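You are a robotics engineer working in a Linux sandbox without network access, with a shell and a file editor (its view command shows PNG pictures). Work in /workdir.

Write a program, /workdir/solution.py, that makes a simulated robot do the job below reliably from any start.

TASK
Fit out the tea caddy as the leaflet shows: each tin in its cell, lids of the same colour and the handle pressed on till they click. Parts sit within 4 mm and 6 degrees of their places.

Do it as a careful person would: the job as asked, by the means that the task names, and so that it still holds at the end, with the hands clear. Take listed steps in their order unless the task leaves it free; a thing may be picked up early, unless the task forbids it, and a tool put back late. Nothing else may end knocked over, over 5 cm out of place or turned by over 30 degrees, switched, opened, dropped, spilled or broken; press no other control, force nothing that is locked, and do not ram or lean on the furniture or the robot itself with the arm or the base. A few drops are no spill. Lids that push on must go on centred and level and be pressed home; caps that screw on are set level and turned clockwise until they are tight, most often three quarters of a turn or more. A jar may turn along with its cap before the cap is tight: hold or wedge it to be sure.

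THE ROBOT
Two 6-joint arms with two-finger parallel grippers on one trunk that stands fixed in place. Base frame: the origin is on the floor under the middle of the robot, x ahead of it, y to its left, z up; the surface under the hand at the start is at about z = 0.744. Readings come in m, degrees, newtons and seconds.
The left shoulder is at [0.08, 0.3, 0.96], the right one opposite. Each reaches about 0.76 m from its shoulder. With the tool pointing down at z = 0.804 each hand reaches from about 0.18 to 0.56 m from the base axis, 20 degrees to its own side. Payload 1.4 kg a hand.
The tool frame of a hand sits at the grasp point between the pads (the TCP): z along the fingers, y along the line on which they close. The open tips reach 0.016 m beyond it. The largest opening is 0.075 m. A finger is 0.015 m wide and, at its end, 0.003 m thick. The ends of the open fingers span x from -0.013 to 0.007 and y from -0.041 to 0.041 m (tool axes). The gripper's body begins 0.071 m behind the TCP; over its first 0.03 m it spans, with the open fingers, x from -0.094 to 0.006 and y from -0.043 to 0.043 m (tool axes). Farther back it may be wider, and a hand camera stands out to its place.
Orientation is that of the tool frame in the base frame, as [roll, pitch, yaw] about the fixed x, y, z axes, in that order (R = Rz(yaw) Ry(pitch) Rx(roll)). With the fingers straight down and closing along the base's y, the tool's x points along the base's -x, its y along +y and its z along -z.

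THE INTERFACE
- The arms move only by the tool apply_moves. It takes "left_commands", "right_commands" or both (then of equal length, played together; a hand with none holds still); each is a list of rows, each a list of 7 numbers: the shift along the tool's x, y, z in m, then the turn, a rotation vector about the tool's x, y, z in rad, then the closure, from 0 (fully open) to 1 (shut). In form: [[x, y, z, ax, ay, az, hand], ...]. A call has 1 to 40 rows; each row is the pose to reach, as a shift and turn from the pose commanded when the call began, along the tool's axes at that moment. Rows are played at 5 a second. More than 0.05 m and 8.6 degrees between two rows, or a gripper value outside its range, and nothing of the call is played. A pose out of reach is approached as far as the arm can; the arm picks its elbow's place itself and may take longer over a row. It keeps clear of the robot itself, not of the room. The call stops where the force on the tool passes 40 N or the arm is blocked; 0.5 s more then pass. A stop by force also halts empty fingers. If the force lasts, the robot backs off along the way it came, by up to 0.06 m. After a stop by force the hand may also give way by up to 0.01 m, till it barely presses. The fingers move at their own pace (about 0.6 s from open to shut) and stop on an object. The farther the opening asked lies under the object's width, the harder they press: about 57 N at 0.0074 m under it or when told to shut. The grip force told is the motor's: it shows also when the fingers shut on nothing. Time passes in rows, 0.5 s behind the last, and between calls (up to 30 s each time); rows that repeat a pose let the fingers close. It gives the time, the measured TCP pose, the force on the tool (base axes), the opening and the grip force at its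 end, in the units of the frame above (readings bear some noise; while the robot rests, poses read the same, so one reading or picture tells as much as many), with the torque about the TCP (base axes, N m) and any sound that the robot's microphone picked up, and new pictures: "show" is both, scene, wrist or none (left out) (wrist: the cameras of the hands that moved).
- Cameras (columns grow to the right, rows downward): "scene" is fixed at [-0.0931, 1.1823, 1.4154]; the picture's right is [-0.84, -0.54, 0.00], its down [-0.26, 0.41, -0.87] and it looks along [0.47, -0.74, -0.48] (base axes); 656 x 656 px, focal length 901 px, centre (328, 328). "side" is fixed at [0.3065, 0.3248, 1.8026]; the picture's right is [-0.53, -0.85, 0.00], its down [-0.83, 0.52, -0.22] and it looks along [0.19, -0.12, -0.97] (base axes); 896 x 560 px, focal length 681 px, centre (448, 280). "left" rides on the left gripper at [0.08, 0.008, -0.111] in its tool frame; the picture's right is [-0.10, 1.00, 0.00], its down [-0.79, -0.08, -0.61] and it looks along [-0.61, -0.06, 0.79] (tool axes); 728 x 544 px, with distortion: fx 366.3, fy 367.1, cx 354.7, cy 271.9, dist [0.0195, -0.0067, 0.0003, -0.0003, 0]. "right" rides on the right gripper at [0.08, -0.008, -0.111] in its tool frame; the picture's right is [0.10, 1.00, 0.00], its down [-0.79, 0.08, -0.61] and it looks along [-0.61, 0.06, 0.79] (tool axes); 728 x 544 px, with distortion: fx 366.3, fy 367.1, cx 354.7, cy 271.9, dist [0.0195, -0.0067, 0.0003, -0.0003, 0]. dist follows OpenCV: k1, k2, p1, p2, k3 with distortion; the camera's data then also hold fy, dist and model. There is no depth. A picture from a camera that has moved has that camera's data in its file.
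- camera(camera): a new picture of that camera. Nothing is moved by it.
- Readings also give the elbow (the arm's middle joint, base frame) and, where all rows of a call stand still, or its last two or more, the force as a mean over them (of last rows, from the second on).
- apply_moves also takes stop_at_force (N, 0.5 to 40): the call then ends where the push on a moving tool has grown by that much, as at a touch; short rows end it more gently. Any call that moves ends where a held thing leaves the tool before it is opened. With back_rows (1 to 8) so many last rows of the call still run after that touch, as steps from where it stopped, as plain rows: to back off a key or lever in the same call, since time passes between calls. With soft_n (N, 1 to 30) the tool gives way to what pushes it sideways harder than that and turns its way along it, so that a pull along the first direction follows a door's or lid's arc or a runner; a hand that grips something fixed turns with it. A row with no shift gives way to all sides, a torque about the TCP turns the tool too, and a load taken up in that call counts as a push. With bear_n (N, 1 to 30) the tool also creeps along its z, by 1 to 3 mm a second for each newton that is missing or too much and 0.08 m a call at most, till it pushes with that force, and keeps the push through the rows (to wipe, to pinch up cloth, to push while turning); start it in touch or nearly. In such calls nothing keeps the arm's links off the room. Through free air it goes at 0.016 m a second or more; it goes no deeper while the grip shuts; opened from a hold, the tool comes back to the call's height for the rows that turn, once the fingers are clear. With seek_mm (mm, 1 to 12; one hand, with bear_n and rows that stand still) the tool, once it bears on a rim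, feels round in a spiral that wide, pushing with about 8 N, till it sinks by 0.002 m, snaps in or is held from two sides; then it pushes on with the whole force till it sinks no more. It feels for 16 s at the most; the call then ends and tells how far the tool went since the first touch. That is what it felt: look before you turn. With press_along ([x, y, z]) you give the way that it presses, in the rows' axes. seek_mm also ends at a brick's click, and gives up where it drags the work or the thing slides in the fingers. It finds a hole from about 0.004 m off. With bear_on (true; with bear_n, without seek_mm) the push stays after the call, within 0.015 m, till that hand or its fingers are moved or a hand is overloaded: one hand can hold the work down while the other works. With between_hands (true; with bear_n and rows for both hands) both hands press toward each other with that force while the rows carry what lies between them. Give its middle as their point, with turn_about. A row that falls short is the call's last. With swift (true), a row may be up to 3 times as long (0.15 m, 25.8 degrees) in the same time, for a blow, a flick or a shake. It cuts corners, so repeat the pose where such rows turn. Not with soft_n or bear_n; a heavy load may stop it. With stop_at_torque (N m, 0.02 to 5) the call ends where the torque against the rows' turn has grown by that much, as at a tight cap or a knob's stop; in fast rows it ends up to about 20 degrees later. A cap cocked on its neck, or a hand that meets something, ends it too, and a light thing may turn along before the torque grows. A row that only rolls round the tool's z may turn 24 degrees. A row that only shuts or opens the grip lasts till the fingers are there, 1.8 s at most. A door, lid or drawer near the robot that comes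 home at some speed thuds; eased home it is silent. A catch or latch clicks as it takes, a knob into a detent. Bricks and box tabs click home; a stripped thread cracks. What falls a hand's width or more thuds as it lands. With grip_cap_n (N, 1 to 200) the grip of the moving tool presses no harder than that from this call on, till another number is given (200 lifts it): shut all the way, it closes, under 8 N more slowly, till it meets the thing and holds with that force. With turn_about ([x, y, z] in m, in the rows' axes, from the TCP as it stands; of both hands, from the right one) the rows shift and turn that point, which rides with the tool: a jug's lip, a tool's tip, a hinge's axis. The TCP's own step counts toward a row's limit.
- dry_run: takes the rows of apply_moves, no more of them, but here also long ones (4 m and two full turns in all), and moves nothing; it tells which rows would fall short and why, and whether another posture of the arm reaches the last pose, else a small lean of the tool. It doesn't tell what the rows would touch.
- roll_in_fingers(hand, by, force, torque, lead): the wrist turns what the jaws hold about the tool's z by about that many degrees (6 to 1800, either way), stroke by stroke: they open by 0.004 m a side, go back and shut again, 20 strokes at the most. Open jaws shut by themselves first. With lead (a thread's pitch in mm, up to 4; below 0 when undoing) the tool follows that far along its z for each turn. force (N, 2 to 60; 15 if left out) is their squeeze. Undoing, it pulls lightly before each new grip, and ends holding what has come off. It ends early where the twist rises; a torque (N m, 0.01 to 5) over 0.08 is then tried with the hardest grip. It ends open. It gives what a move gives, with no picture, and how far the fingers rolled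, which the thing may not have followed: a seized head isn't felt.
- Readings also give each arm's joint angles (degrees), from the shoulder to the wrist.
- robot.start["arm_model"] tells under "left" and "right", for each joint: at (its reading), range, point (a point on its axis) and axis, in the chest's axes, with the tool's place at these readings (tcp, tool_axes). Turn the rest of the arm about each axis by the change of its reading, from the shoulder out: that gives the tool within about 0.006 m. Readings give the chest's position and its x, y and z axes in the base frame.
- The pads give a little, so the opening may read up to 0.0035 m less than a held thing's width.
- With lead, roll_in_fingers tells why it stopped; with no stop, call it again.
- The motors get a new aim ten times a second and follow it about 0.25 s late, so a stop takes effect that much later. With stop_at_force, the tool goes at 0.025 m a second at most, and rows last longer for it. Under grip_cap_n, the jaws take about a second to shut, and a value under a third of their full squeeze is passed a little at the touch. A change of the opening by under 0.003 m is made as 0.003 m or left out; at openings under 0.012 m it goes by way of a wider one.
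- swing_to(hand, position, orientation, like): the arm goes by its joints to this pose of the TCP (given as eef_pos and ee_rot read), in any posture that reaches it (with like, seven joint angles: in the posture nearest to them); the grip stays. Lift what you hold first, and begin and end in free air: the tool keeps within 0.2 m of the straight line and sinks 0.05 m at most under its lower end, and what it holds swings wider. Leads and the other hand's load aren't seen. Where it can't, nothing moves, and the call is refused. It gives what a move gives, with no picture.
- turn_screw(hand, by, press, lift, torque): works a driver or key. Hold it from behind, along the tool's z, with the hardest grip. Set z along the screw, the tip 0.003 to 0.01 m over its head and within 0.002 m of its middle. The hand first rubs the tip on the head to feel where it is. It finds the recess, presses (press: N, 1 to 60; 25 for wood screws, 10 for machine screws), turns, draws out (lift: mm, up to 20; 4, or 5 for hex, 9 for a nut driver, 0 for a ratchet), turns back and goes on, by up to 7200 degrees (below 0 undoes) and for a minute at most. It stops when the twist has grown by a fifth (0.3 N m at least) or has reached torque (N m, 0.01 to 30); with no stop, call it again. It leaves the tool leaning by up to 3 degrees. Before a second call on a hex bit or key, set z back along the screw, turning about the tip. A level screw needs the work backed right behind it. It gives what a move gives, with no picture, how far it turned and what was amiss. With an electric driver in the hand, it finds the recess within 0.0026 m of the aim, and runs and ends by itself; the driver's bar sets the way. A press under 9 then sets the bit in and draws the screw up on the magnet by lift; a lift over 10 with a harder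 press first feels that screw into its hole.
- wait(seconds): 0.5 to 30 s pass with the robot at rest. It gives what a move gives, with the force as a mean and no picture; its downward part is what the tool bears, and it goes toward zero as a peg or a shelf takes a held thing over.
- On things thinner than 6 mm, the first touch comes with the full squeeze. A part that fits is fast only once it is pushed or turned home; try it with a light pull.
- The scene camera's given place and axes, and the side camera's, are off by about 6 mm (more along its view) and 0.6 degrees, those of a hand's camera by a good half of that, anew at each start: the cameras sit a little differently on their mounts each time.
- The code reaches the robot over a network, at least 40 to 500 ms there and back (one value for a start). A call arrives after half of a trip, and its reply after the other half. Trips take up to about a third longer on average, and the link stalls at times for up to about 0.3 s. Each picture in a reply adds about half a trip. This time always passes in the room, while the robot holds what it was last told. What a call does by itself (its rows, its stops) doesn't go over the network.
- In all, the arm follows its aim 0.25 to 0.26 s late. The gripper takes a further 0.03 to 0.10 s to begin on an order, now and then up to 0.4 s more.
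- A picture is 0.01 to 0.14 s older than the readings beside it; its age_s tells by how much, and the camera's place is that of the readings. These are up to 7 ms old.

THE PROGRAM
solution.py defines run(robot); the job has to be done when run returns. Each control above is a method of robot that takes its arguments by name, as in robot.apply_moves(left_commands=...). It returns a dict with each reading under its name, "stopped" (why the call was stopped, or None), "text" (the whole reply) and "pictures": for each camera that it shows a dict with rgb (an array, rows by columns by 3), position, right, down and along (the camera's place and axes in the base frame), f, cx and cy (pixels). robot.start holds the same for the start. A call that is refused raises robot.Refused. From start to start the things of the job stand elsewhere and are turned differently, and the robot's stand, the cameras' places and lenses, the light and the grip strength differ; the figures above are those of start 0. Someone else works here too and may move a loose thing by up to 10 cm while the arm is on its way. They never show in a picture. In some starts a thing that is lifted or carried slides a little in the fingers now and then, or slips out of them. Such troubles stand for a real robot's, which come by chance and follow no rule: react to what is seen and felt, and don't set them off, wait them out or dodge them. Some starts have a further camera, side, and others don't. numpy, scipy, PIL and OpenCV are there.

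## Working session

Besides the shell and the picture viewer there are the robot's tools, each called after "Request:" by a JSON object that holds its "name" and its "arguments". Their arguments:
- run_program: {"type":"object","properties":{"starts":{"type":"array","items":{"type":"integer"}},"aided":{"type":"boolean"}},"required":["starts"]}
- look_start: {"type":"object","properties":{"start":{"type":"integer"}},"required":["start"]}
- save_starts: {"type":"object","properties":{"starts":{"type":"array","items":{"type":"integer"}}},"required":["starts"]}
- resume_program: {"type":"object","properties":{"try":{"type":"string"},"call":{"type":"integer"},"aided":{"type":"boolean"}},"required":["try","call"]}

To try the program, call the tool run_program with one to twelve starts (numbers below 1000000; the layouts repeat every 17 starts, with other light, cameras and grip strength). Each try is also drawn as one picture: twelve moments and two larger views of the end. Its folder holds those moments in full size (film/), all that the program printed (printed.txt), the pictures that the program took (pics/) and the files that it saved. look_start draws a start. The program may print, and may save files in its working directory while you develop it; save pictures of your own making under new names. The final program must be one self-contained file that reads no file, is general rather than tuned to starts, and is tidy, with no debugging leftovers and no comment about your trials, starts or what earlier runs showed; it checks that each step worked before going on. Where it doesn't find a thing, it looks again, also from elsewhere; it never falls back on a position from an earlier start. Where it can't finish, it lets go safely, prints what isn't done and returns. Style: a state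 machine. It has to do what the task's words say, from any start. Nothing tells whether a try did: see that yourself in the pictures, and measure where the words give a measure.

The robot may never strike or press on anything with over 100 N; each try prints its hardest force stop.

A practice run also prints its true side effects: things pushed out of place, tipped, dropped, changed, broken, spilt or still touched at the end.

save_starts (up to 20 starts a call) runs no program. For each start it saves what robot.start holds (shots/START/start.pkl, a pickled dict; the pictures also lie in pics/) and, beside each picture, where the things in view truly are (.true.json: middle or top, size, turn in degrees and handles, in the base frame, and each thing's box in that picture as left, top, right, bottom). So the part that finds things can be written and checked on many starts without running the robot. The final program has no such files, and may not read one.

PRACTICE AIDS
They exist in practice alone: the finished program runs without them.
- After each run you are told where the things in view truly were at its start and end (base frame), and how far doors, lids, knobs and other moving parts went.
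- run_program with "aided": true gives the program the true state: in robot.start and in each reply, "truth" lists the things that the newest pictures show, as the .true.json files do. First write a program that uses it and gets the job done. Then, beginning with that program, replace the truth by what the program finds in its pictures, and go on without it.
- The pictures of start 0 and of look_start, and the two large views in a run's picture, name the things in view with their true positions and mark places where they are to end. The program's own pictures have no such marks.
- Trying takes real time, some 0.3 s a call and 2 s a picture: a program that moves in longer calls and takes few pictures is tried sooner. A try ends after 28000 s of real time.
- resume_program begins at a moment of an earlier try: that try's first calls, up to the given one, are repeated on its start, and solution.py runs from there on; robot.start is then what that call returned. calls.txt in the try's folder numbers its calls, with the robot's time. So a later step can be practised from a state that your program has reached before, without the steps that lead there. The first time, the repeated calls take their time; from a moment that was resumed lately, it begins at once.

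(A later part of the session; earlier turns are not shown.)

```bash
cd /workdir; ls; ls runs | tail -15; wc -l src/*.py; ls dev
```

```text
__pycache__
dev
maps
pics
runs
shots
solution.py
src
src_019
src_023
src_025
src_028
src_029
src_030
src_031
src_032
src_035
src_039
src_043
src_048
src_049
src_old1
src_old2
start0
v
048_start236
048_start253
048_start304
049_start1012
049_start1013
049_start1014
049_start1015
049_start1016
049_start1017
049_start1018
049_start1019
049_start1020
049_start1021
049_start1022
049_start1023
   204 src/a_geometry.py
   201 src/b_shapes.py
   112 src/c_picture.py
   280 src/d_world.py
   251 src/e_lookout.py
   217 src/f_arms.py
   165 src/g_planner.py
   466 src/h_strategy.py
   538 src/j_job.py
  2434 total
base0.py
base1.py
cats.py
cont.py
cont_handle.py
dips.py
drags.py
drop.sh
dv.py
ed.py
elb.py
ends.py
fake.py
far.py
fit.py
grips.py
jit.py
keys.py
kin0.py
lay.py
lg.sh
lib.py
lidfit.py
lids.py
mk.sh
mkmaps.py
moved.py
pecks.py
plan.py
plan2.py
replay.py
res.py
rv.py
sm.py
solution_036.py
solution_049.py
st.py
t.py
t165.py
tail.py
tfind.py
tins.py
tip.py
tipsum.py
topple.py
tr.py
track.py
util.py
var.py
vis0.py
x1.py
x2.py
x3.py
zv.py
```

```bash
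cd /workdir; for s in 1018 1019 1013; do echo == $s; cat runs/049_start$s/printed.txt; ls runs/049_start$s; ls runs/049_start$s/pics | wc -l; tail -n 25 runs/049_start$s/calls.txt | cut -c1-200; done
```

```text
== 1018
LIFT: stopped in row 6 (left hand): the held thing left the tool; the commanded pose is now the measured one
Not done: handle
calls.txt
film
film.png
pics
printed.txt
solution.py
368
475 1095.5 s apply_moves
476 1098.1 s apply_moves
477 1099.0 s apply_moves
478 1102.0 s apply_moves
479 1103.8 s apply_moves
480 1104.7 s apply_moves
481 1106.9 s apply_moves
482 1108.9 s apply_moves
483 1110.9 s apply_moves
484 1113.0 s apply_moves
485 1113.8 s apply_moves
486 1116.0 s apply_moves
487 1116.8 s apply_moves
488 1119.4 s apply_moves
489 1120.2 s apply_moves
490 1123.5 s apply_moves
491 1124.3 s apply_moves
492 1127.8 s apply_moves
493 1130.7 s apply_moves
494 1132.1 s apply_moves
495 1133.9 s apply_moves
496 1136.0 s apply_moves
497 1136.8 s apply_moves
498 1143.1 s apply_moves
499 1143.9 s apply_moves
== 1019
LIFT: stopped in row 8 (left hand): the held thing left the tool; the commanded pose is now the measured one
CARRY: stopped in row 7 (right hand): the held thing left the tool; the commanded pose is now the measured one
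Not done: orange tin, orange lid
calls.txt
film
film.png
pics
printed.txt
solution.py
350
425 966.5 s apply_moves
426 972.2 s apply_moves
427 976.1 s apply_moves
428 976.9 s apply_moves
429 980.5 s apply_moves
430 983.4 s apply_moves
431 986.3 s apply_moves
432 989.4 s apply_moves
433 992.1 s apply_moves
434 992.9 s apply_moves
435 995.6 s apply_moves
436 996.3 s apply_moves
437 999.9 s apply_moves
438 1000.6 s apply_moves
439 1003.6 s apply_moves
440 1004.3 s apply_moves
441 1008.1 s apply_moves
442 1011.0 s apply_moves
443 1012.6 s apply_moves
444 1014.6 s apply_moves
445 1016.7 s apply_moves
446 1017.5 s apply_moves
447 1021.6 s apply_moves
448 1026.2 s apply_moves
449 1027.0 s apply_moves
== 1013
ENTER: the first short divider doesn't go in
ENTER: the first short divider doesn't go in
ENTER: the first short divider doesn't go in
ENTER: the blue tin doesn't go in
The caddy is fitted out.
calls.txt
film
film.png
pics
printed.txt
solution.py
1364
1708 4261.8 s apply_moves
1709 4264.9 s apply_moves
1710 4265.7 s apply_moves
1711 4269.2 s apply_moves
1712 4272.1 s apply_moves
1713 4272.9 s apply_moves
1714 4276.5 s apply_moves
1715 4279.3 s apply_moves
1716 4282.0 s apply_moves
1717 4284.6 s apply_moves
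1718 4287.2 s apply_moves
1719 4288.1 s apply_moves
1720 4290.8 s apply_moves
1721 4291.7 s apply_moves
1722 4294.4 s apply_moves
1723 4295.2 s apply_moves
1724 4299.0 s apply_moves
1725 4302.1 s apply_moves
1726 4303.7 s apply_moves
1727 4305.3 s apply_moves
1728 4307.6 s apply_moves
1729 4308.4 s apply_moves
1730 4312.9 s apply_moves
1731 4317.6 s apply_moves
1732 4318.4 s apply_moves
```

View /workdir/runs/049_start1018/film.png

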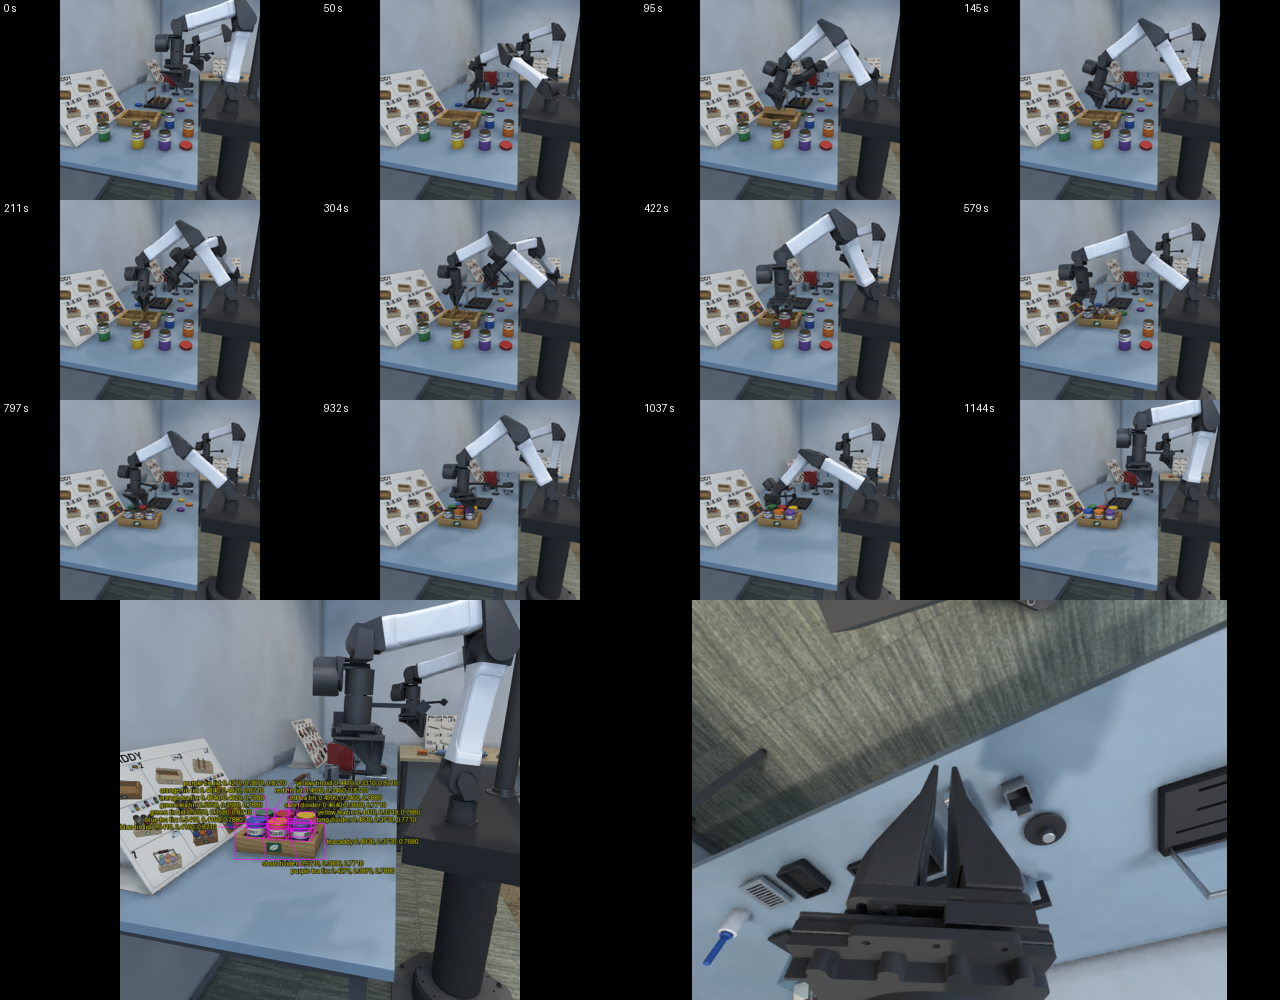

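View /workdir/runs/049_start1019/film.png

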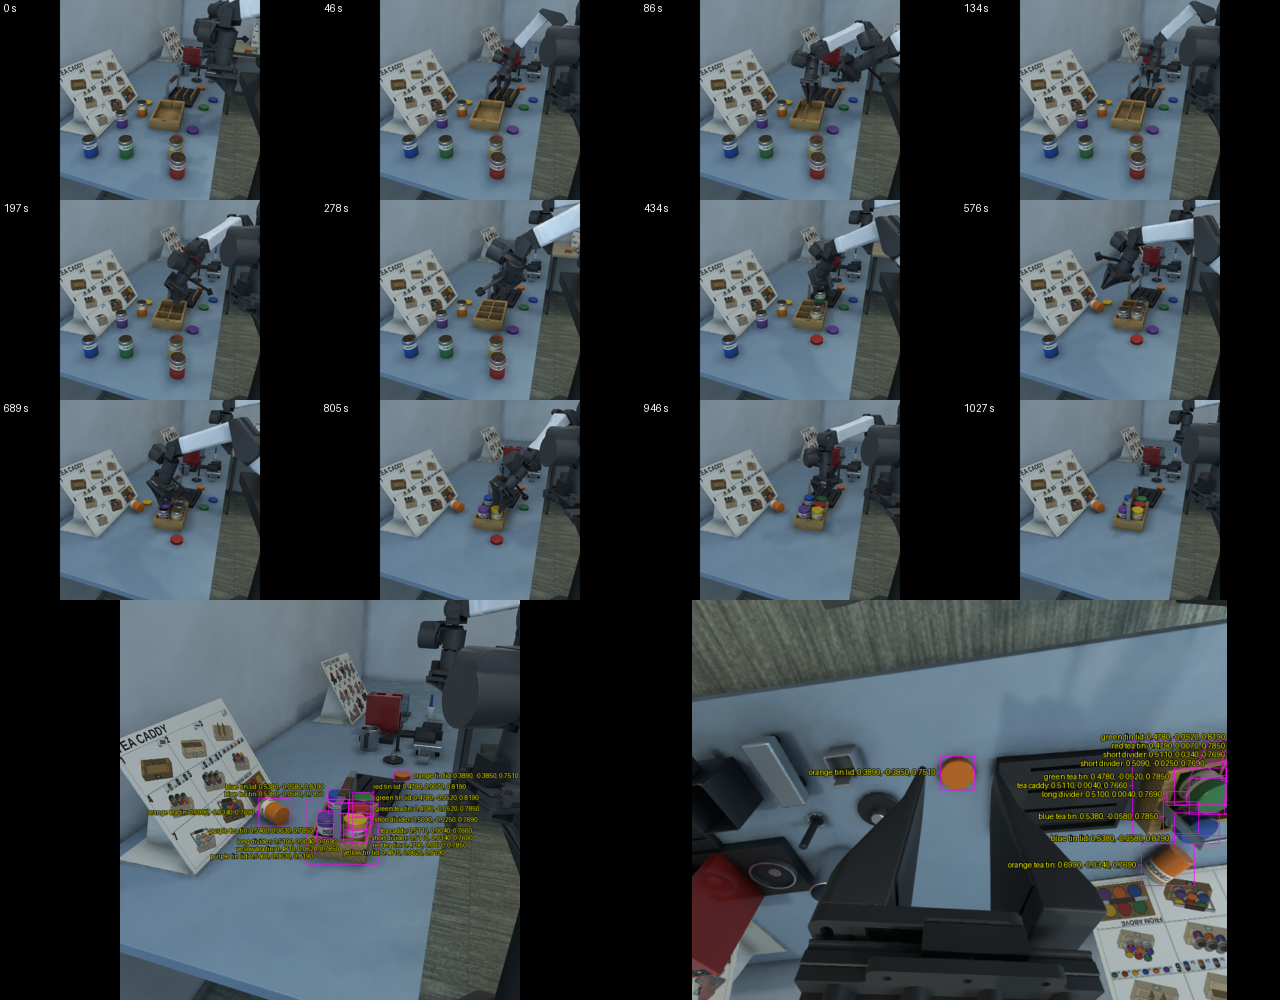

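```bash
cd /workdir; cat src/j_job.py
```

```text
# ---------------------------------------------------------------- the job

SURVEY = ((0, 0, 220, 40, 0, -5, 0), (32, 42, 260, 50, -15, 8, 8), (-10, 10, 300, 40, 25, 15, -10),
          (-42, -32, 260, 50, 15, 8, -8))
SEARCH_PLACES = ((700, 0), (700, 300), (700, -300), (550, 600), (450, 0), (400, 300), (400, -300), (500, -600))
SEARCH_AREA = drum((50, 15), (150, 15))
PECKS = np.array([(0, 0), (0, 0), (0, 1), (0, -1), (1.5, 0.5), (-1.5, -0.5),
                  (1.2, -1.3), (-1.2, 1.3), (0.6, 2), (-0.6, -2)])
HOVER, ENTERED, STRIDE, STROKE = 4.5, 3.2, 12.0, 28.0
NUDGES = ((3, -1.5), (6, 1.6))
PRESSES = (6, 13, 19, 25, 31)
WIGGLE = np.array([(1, 0), (0, 1), (-1, 0), (0, -1)] * 2 + [(0, 0)])
ALONG_PADS = np.array([1, 0, 1, 0, 1, 0])
NARROW = 8.0
MOST_TRIES, MOST_SETBACKS, MOST_MOVES = 3, 20, 70


class State(Enum):
    """Each state's value names the method of Job that does its work and returns the next state."""
    SURVEY = "survey"
    CHOOSE = "choose"
    SEARCH = "search"
    REACH = "reach"
    GRIP = "grip"
    SLIDE = "slide"
    LIFT = "lift"
    CARRY = "carry"
    TOW = "tow"
    ENTER = "enter"
    LOWER = "lower"
    PRESS = "press"
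    RELEASE = "release"
    CHECK = "check"
    RECOVER = "recover"
    RETRY = "retry"
    RETRIEVE = "retrieve"
    FINISH = "finish"
    DONE = "done"


class Job:
    def __init__(self, robot):
        self.robot, self.arms = robot, Arms(robot)
        self.world, self.ground = self.arms.world, Ground()
        self.lookout, self.planner = Lookout(self.world), Planner(self.world, self.ground)
        self.strategy = Strategy(self.planner)
        self.todo, self.given_up = [name for step in STEPS for name in step], []
        self.lenses, self.bystanders, self.watching = {}, {}, []
        self.move = self.origin = self.clear_height = self.rack_home = self.front = None
        self.moves = self.setbacks = self.tries = 0

    def run(self):
        state = State.SURVEY
        while state is not State.DONE:
            try:
                state = getattr(self, state.value)()
            except (Setback, self.robot.Refused) as trouble:
                print(f"{state.name}: {trouble}")
                self.setbacks += 1
                state = State.DONE if state is State.FINISH else State.RECOVER
        left = self.given_up + self.todo
        print("Not done: " + ", ".join(left) if left else "The caddy is fitted out.")

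    # ---- looking

    def study(self, pictures, wanted=(), mapping=False):
        seen = set()
        for picture in pictures:
            seen.update(self.lookout.study(picture, set(wanted) - seen))
            self.lenses[picture.hand] = picture
            if mapping:
                self.ground.study(self.world, picture)
        for picture, hand in product(pictures, HANDS):
            seen.update(self.lookout.confirm(picture, self.world.riders(hand))[0])
        self.lookout.sightings.update({name: self.lookout.sightings[name] or 1 for name in seen})
        return seen

    def look(self, *hands, show="wrist", **options):
        return self.study(self.arms.pictures(hands, show), **options)

    def aim_camera(self, hand, points, axis, postures=()):
        """Brings an empty hand to where its camera sees the points, clear of these postures of the other arm."""
        view = self.planner.viewpoint(hand, self.lenses[hand], points, axis, [*postures, self.arms.joints(OTHER[hand])])
        if view is not None:
            self.arms.set_opening(hand, NARROW)
            with suppress(Setback):
                self.travel(hand, view)

    def look_at(self, points, wanted, axis=(0, 0, 1)):
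        hand = min((hand for hand in HANDS if not self.planner.load(hand)),
                   key=lambda hand: norm(points.mean(0) - SHOULDER[hand]))
        if not self.planner.load(OTHER[hand]):
            self.rest(OTHER[hand])
        self.aim_camera(hand, points, axis)
        return self.look(hand, OTHER[hand], show="both", wanted=wanted)

    def watch_from_aside(self):
        """Lets the free hand's camera watch the seat too, for a lean that the holding hand's own can't see."""
        hand, (length, width, _) = self.move.hand, SHAPES[self.move.name].high
        foot = grid(np.linspace(-1.05, 1.05, 9) * length, (-width - 5.5, width + 5.5), (1, 25))
        postures = [self.world.joints_for(hand, self.over_seat(height)) for height in (self.move.handling.lift, 0)]
        self.aim_camera(OTHER[hand], carry(self.seat_pose() @ shift(z=self.move.seat.depth), foot),
                        self.over_seat(0)[:3, 1], postures)
        self.watching = [OTHER[hand], hand]

    def missing(self):
        racked = set(RACKED) - set(self.strategy.loose())
        needed = ["caddy", *("rack" if name in racked else name for name in self.todo)]
        return [name for name in needed if not self.lookout.sightings[name]]

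    def find(self, name):
        """Looks for a thing where it was last, from above and from the sides, and then all over the table."""
        views = [(place, (0, 0, 1)) for place in SEARCH_PLACES]
        if name in self.world.bodies:
            last = upright(self.world.pose(name))
            views[:0] = [(last[:2, 3], last[:3, axis]) for axis in (2, 1, 2, 0, 1)]
        return any(name in self.look_at(carry(self.world.pose("table") @ shift(*place), SEARCH_AREA), [name], axis)
                   for place, axis in views * 2)

    def look_from_aside(self, points, wanted):
        hand = OTHER[self.move.hand]
        posture = self.arms.joints(hand)
        self.aim_camera(hand, points, (0, 0, 1))
        seen = self.look(hand, OTHER[hand], show="both", wanted=wanted)
        self.travel(hand, posture)
        return seen

    def look_before_taking(self):
        """Makes sure that the thing is still there: it shows, or else what it stands in or bears."""
        name, hand = self.move.name, self.move.hand
        holder = self.world.bodies[name].parent
        signs = {name, holder, *self.world.riders(name)}
        seen = (signs & self.look(hand, wanted=signs)
                or signs & self.look_from_aside(carry(self.world.pose(name), SHAPES[name].spots), signs))
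        if not seen and self.world.match(self.lenses[hand], name).share > 0.3:
            self.lookout.sightings[name if holder == "table" else holder] = 0
            raise Setback(f"the {name} isn't where it was")

    def note_bystanders(self):
        involved = self.move.name, self.world.bodies[self.move.name].parent
        self.bystanders = {name: self.world.pose(name) for name in self.world.riders("table") if name not in involved}

    def disturbed(self):
        """Whether one of the other things has been moved meanwhile; those that have gone missing are looked for."""
        noted = self.bystanders
        for name, pose in noted.items():
            if not self.lookout.sightings[name]:
                self.look_from_aside(pose[:3, 3] + SEARCH_AREA, [name])
        self.note_bystanders()
        return not all(alike(pose, self.world.pose(name), 25, 180) for name, pose in noted.items())

    # ---- moving

    def travel(self, hand, goal):
        if np.abs(goal - self.arms.joints(hand)).max() > 2.5 * DEG:
            opening = max(self.arms.opening(hand), (1 - self.arms.closure[hand]) * WIDE_OPEN)
            self.arms.follow({hand: self.planner.route(hand, goal, opening)}, 0.55 if self.planner.load(hand) else 1)

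    def rest(self, hand):
        self.travel(hand, REST[hand])

    def withdraw(self):
        """Takes the hand straight up from among the things."""
        if self.clear_height:
            height, self.clear_height = self.clear_height - self.world.pose(self.move.hand)[2, 3], None
            self.arms.rise(self.move.hand, height)

    def let_go(self):
        hand, handling = self.move.hand, self.move.handling
        self.arms.work_fingers(hand, max(self.arms.opening(hand), handling.parting))
        if handling.backing and self.clear_height:
            with suppress(OutOfReach):
                self.arms.go(hand, self.world.pose(hand) @ shift(z=-handling.backing))
        self.withdraw()

    def over_thing(self, height):
        return shift(z=height) @ self.world.pose(self.move.name) @ self.move.grip

    def over_seat(self, height, offset=(0, 0)):
        """The tool's pose that holds the thing so high over its seat."""
        return shift(z=height) @ self.seat_pose() @ shift(*offset) @ inv(self.world.bodies[self.move.name].pose)

    def seat_pose(self):
        return self.world.pose(self.move.seat.parent) @ self.move.seat.pose

    def misfit(self):
        """Where the ends of the thing's foot are, from their places in the seat."""
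        shape = SHAPES[self.move.name]
        ends = np.array([(shape.low[0], 0, 0), (shape.high[0], 0, 0)]) * (not shape.rings)
        return carry(inv(self.seat_pose()) @ self.world.pose(self.move.name), ends) - ends

    def off_centre(self):
        return norm(self.misfit()[:, :2], axis=1).max()

    def holding(self):
        hand = self.move.hand
        return self.arms.opening(hand) > self.move.handling.width / 3 and self.arms.reply[hand + "_grasp_force"] > 4

    def check_grip(self):
        if not self.holding():
            raise Setback(f"the {self.move.name} has slipped out")

    def allow_slip(self, distance, angle):
        pads = adjoint(inv(self.world.bodies[self.move.name].pose) @ shift(*PAD_POINT))
        slip = spread(distance, 0.08 * distance, distance, 0.15 * distance, angle, 0.12 * distance)
        self.world.loosen(self.move.name, pads @ slip @ pads.T)

    def hangs_lower(self, amount):
        """An early touch tells that the thing hangs lower in the fingers than it seemed."""
        body = self.world.bodies[self.move.name]
        body.pose = body.pose @ shift(z=-min(amount, 4))
        self.allow_slip(2, 2.5)

    def allow_nudge(self, name, amount):
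        """Contact may have moved this thing and whatever it stands in."""
        while name != "table":
            body = self.world.bodies[name]
            self.world.loosen(name, level(body.pose, amount ** 2 * spread(1, 1, yaw=0.4)))
            name = body.parent

    def assume_in(self, seat):
        doubt = spread(0.6 * seat.play, 0.6 * seat.play) + SEATED
        self.world.put(self.move.name, seat.parent, seat.pose, level(seat.pose, doubt))
        self.allow_nudge(seat.parent, 1)

    def hover(self, offset):
        """Steers the thing by sight to just over the mouth of its seat."""
        seat = self.move.seat
        for _ in range(4):
            if not self.arms.settle(self.move.hand, self.over_seat(seat.depth, offset), seat.play / 2, HOVER):
                return
            self.check_grip()
            self.allow_slip(0.3, 0.4)
            self.look(*self.watching)

    def sound(self):
        """After a touch, the heights of the thing's ends over its seat."""
        self.check_grip()
        self.allow_slip(0.3, 2.5)
        self.allow_nudge(self.move.seat.parent, 0.7)
        self.look(*self.watching)
        return self.misfit()[:, 2]

    def bear(self, force, wiggle):
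        foot = self.world.bodies[self.move.name].pose[:3, 3]
        forces = np.c_[wiggle * WIGGLE, np.full(len(WIGGLE), -force)]
        self.arms.push(self.move.hand, foot, *forces, drive=BRACED_WRIST if wiggle else 1)

    def head_for(self, seat):
        move = self.strategy.redirected(self.move, [seat])
        if not move:
            self.tries = MOST_TRIES
            raise Setback(f"the hand can't bring the {self.move.name} to its seat")
        self.move = move
        return State.CARRY

    def give_up(self, name):
        """Leaves out a part and all that needs it; one that is gone is no longer in the way."""
        if name in self.world.riders("table") and not self.lookout.sightings[name]:
            self.world.put(name, None, np.eye(4), spread())
        self.given_up += [part for part in self.todo
                          if name in (part, self.strategy.seats[part].parent, "caddy", "rack", *DIVIDERS)] or [name]
        self.todo = [part for part in self.todo if part not in self.given_up]
        return State.FINISH if name == "caddy" else State.CHOOSE

    # ---- the states

    def survey(self):
        taken = self.robot.start["pictures"]
        self.study([Picture(name, taken[name]) for name in (*FIXED_CAMERAS, *HANDS) if name in taken], mapping=True)
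        for hand in HANDS:
            self.arms.set_opening(hand, NARROW)
        for left_bearing, right_bearing, *posture in SURVEY:
            self.arms.follow({hand: between(self.arms.joints(hand), stand_by(hand, bearing, *posture))
                              for hand, bearing in zip(HANDS, (left_bearing, right_bearing))})
            self.look(*HANDS, mapping=True)
        self.ground.finish(self.world)
        return State.CHOOSE

    def choose(self):
        self.moves += 1
        if self.moves > MOST_MOVES or self.setbacks > MOST_SETBACKS:
            return State.FINISH
        votes = self.lookout.label_votes
        if not self.front and TINS[0] in self.todo[:1] and abs(votes) > 0.8:
            self.front = np.sign(votes)
            self.strategy.seats = leaflet(self.front)
        if self.missing() or not self.front and TINS[0] in self.todo[:1]:
            return State.SEARCH
        if not self.todo:
            self.move = self.rack_home is not None and self.strategy.restoring("rack", self.rack_home)
            return State.REACH if self.move else State.FINISH
        self.move = self.strategy.next_move(self.todo)
        return State.REACH if self.move else self.give_up(self.todo[0])

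    def search(self):
        if self.missing():
            name = self.missing()[0]
            return State.CHOOSE if self.find(name) else self.give_up(name)
        caddy, votes = self.world.pose("caddy"), self.lookout.label_votes
        for side in SIDES:
            self.look_at(carry(caddy, LABEL * (1, side, 1)), ["caddy"], caddy[:3, 1])
        if abs(self.lookout.label_votes) <= abs(votes):
            raise Setback("the caddy's label can't be seen")
        return State.CHOOSE

    def reach(self):
        hand, handling = self.move.hand, self.move.handling
        self.note_bystanders()
        self.rest(OTHER[hand])
        self.arms.regain(hand)
        self.arms.set_opening(hand, handling.opening)
        for _ in range(3):
            planned = self.over_thing(handling.lift)
            self.travel(hand, self.world.joints_for(hand, planned))
            self.look_before_taking()
            if self.disturbed():
                return State.CHOOSE
            if alike(planned, self.over_thing(handling.lift), 8, 4):
                return State.GRIP
            cost = self.planner.pose_costs(hand, self.over_thing(0)[None], handling.opening, handling.lift)
            if not (alike(planned, self.over_thing(handling.lift), 30, 10) and np.isfinite(cost[0])):
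                break
        self.planner.failures[hand].append(shift(z=-handling.lift) @ planned)
        return State.CHOOSE

    def grip(self):
        name, hand, handling = self.move.name, self.move.hand, self.move.handling
        self.clear_height = self.over_thing(handling.lift)[2, 3]
        self.arms.settle(hand, self.over_thing(0.6 * handling.lift), 2)
        if not handling.width:
            self.arms.go(hand, self.over_thing(-0.4 * handling.press))
            return State.SLIDE
        self.arms.go(hand, self.over_thing(0), 0.2)
        self.arms.settle(hand, self.over_thing(0), 1.5)
        self.arms.work_fingers(hand, handling.squeeze)
        if not self.holding() or self.arms.opening(hand) > handling.width + 3:
            raise Setback(f"the fingers missed the {name}")
        return State.SLIDE if handling.slides else State.LIFT

    def slide(self):
        name, hand, world = self.move.name, self.move.hand, self.world
        if name == "rack" and self.rack_home is None:
            self.rack_home = world.bodies[name].pose
        start = world.pose(name)
        grip, motion = inv(start) @ world.pose(hand), to_vector(inv(start) @ self.seat_pose())
        force = 2 * unit(rotate(start, motion[:3])) - (0, 0, self.move.handling.press)
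        try:
            self.arms.push(hand, FINGER_END[0], force * (0, 0, 1))
            for share in (*np.linspace(0, 1, 2 + int(norm(motion[:3]) / 20))[1:], 1):
                tool = start @ to_pose(share * motion) @ grip
                self.arms.go(hand, tool, 0.2, effort=(FINGER_END[0], force))
                lag = (carry(tool, FINGER_END) - carry(world.pose(hand), FINGER_END))[0]
                force += 0.1 * lag * (1, 1, 0)
                if norm(force[:2]) > 12:
                    raise Setback(f"the {name} doesn't slide")
        finally:
            moved = inv(world.pose("table")) @ world.pose(hand) @ inv(grip)
            world.put(name, "table", shift(*moved[:2, 3]) @ turn("z", heading(moved)), spread(8, 8, yaw=4))
        return State.RELEASE

    def lift(self):
        name, hand, body = self.move.name, self.move.hand, self.world.bodies[self.move.name]
        self.origin, self.tries = Seat(body.parent, body.pose), 0
        if body.parent == "rack":
            self.origin = Seat("rack", upright(body.pose), RACK_TOP - RACK_FLOOR, 0.8)
        missed_by = to_vector(inv(self.world.pose(hand)) @ self.over_thing(0))
        self.allow_nudge(body.parent, 2)
        self.world.put(name, hand, to_pose(missed_by * ALONG_PADS) @ inv(self.move.hold), spread())
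        self.allow_slip(2, 2.5)
        self.withdraw()
        self.check_grip()
        return State.CARRY

    def carry(self):
        name, hand, seat, lift = self.move.name, self.move.hand, self.move.seat, self.move.handling.lift
        planned = self.over_seat(lift)
        self.rest(OTHER[hand])
        self.travel(hand, self.world.joints_for(hand, planned))
        self.check_grip()
        self.watching = [hand]
        if name in RACKED or seat.depth and (self.move.handling is RIGHTING or self.tries):
            self.watch_from_aside()
        seen = self.look(*self.watching, wanted=["caddy"] * (seat.parent != "table"))
        if seat.parent != "table" and not {"caddy", seat.parent} & seen:
            self.find("caddy")
        if not self.disturbed() and alike(planned, self.over_seat(lift), 15, 8):
            return State.TOW if name == "handle" and seat.parent in TINS else State.ENTER
        return self.head_for(seat)

    def tow(self):
        """Lowers the handle's far leg behind a tin and pulls it nearer stroke by stroke; then the handle goes back."""
        hand, seat, lift = self.move.hand, self.move.seat, self.move.handling.lift
        tin, self.clear_height = seat.parent, self.over_seat(lift)[2, 3]

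        def way_left():
            return from_shoulder(hand, self.world.pose(tin)[:3, 3]) - EASY_REACH

        self.arms.settle(hand, self.over_seat(lift), 3)
        self.look(*self.watching)
        while (before := way_left()) > STROKE / 2:
            self.arms.go(hand, self.over_seat(0), 0.2)
            self.arms.settle(hand, self.over_seat(0), 3)
            self.arms.go(hand, self.over_seat(0, (-LEG_GAP - STROKE, 0)), 0.12)
            body = self.world.bodies[tin]
            body.pose = body.pose @ seat.pose @ shift(-STROKE) @ inv(seat.pose)
            self.allow_nudge(tin, STROKE / 3)
            self.check_grip()
            self.allow_slip(1, 2.5)
            if tin not in self.look(*self.watching) or way_left() > before - 5:
                raise Setback(f"the {tin} doesn't come along")
        self.withdraw()
        return self.head_for(self.origin)

    def enter(self):
        hand, seat = self.move.hand, self.move.seat
        self.arms.clicks, self.clear_height = 0, self.over_seat(self.move.handling.lift)[2, 3]
        if not seat.depth:
            self.arms.settle(hand, self.over_seat(0), seat.play / 2.5, HOVER)
            self.arms.dip(hand, 2 * HOVER)
            if (self.world.pose(self.move.name) - self.seat_pose())[2, 3] > 1.5 * HOVER:
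                self.tries = MOST_TRIES
                raise Setback(f"the {self.move.name} doesn't get down to the table")
            return State.RELEASE
        self.arms.settle(hand, self.over_seat(seat.depth + 10), 3)
        drift = np.zeros(2)
        for peck in PECKS if OTHER[hand] in self.watching else PECKS[:4]:
            self.hover((peck + drift) * seat.play)
            self.arms.dip(hand, self.misfit()[:, 2].mean() - seat.depth + 7)
            heights = self.sound()
            for force, sunk in NUDGES:
                if sunk < seat.depth - heights.max() < ENTERED and self.off_centre() < seat.play + 0.9:
                    self.bear(force, 1.5)
                    heights = self.sound()
            if heights.max() < seat.depth - ENTERED or self.arms.clicks:
                return State.LOWER
            if heights.min() < seat.depth - ENTERED:
                drift[0] = drift[0] / 2 + 0.7 * np.sign(heights[0] - heights[1])
            if heights.min() > seat.depth + 2 * seat.play:
                self.hangs_lower(heights.min() - seat.depth)
            self.arms.rise(hand, seat.depth + HOVER - min(heights.min(), seat.depth))
        raise Setback(f"the {self.move.name} doesn't go in")

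    def lower(self):
        hand, seat = self.move.hand, self.move.seat
        height, force, home = self.misfit()[:, 2].max(), 0, 7 if seat.clicks else 2 + 2 * seat.play
        while height > home and not self.arms.clicks:
            if force:
                self.bear(force, 2)
            else:
                self.arms.go(hand, self.over_seat(max(height - STRIDE, -4)), 0.12)
            heights = self.sound()
            force = 0 if heights.max() < max(height - 3, home) else 2 + 1.5 * force
            height = heights.max()
            if force > (20 if np.ptp(heights) < 5 else 3):
                raise Setback(f"the {self.move.name} is stuck")
        return State.PRESS

    def press(self):
        if not self.move.seat.clicks:
            self.bear(4, 0.7)
            return State.RELEASE
        for force in PRESSES:
            self.bear(force, 0)
            if self.arms.clicks:
                return State.RELEASE
        raise Setback(f"the {self.move.name} doesn't click")

    def release(self):
        self.arms.relax(self.move.hand)
        if self.planner.load(self.move.hand):
            self.check_grip()
            self.assume_in(self.move.seat)
        self.let_go()
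        return State.CHECK

    def check(self):
        name, hand = self.move.name, self.move.hand
        if name not in self.look(hand, OTHER[hand], wanted=[name]) and not self.find(name):
            return self.give_up(name)
        if self.move.seat.parent not in ("table", "rack"):
            self.todo.remove(name)
        return State.CHOOSE

    def recover(self):
        if self.setbacks > MOST_SETBACKS + 2 * MOST_TRIES:
            return State.FINISH
        if not self.move:
            return State.CHOOSE
        if self.planner.load(self.move.hand):
            return State.RETRY if self.holding() else State.RETRIEVE
        self.planner.failures[self.move.hand].append(self.over_thing(0))
        self.let_go()
        return State.CHOOSE

    def retry(self):
        """Tries the seat again; after some tries, the thing is put down to be taken anew."""
        name, seats = self.move.name, [self.move.seat]
        self.planner.failures[self.move.hand].append(self.over_seat(0))
        self.tries += 1
        self.allow_slip(4, 3)
        self.withdraw()
        if self.tries >= MOST_TRIES:
            spots = self.strategy.spots(name, keep_off=feet(name, self.seat_pose()))
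            seats = [spot for spot, _ in spots] if SHAPES[name].rings else [self.origin]
        self.move = self.strategy.redirected(self.move, seats) or self.move
        return State.CARRY

    def retrieve(self):
        """Looks for a thing that has slipped out, beginning where it has most likely come down."""
        name, seat = self.move.name, self.move.seat
        seated = seat.depth and not seat.clicks and self.off_centre() < 2 * seat.play
        below = Seat("table", shift(*self.world.pose(name)[:2, 3]))
        self.assume_in(seat if seated else self.origin if name in RACKED else below)
        if name == "handle" and not seated:
            self.world.attach(name, "table")
        self.lookout.sightings[name] = 0
        self.let_go()
        return State.CHECK if seated else State.CHOOSE if self.find(name) else self.give_up(name)

    def finish(self):
        for hand in HANDS:
            if self.planner.load(hand):
                room = hand_clearance(self.world, hand, *self.world.stance[hand], load=self.move.name)[0]
                self.clear_height = self.world.pose(hand)[2, 3] + self.move.handling.lift
                self.arms.dip(hand, max(room, 1))
                self.world.attach(self.move.name, "table")
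                self.let_go()
        for hand in HANDS:
            self.rest(hand)
        self.look(*HANDS, show="both")
        return State.DONE


def run(robot):
    Job(robot).run()
```

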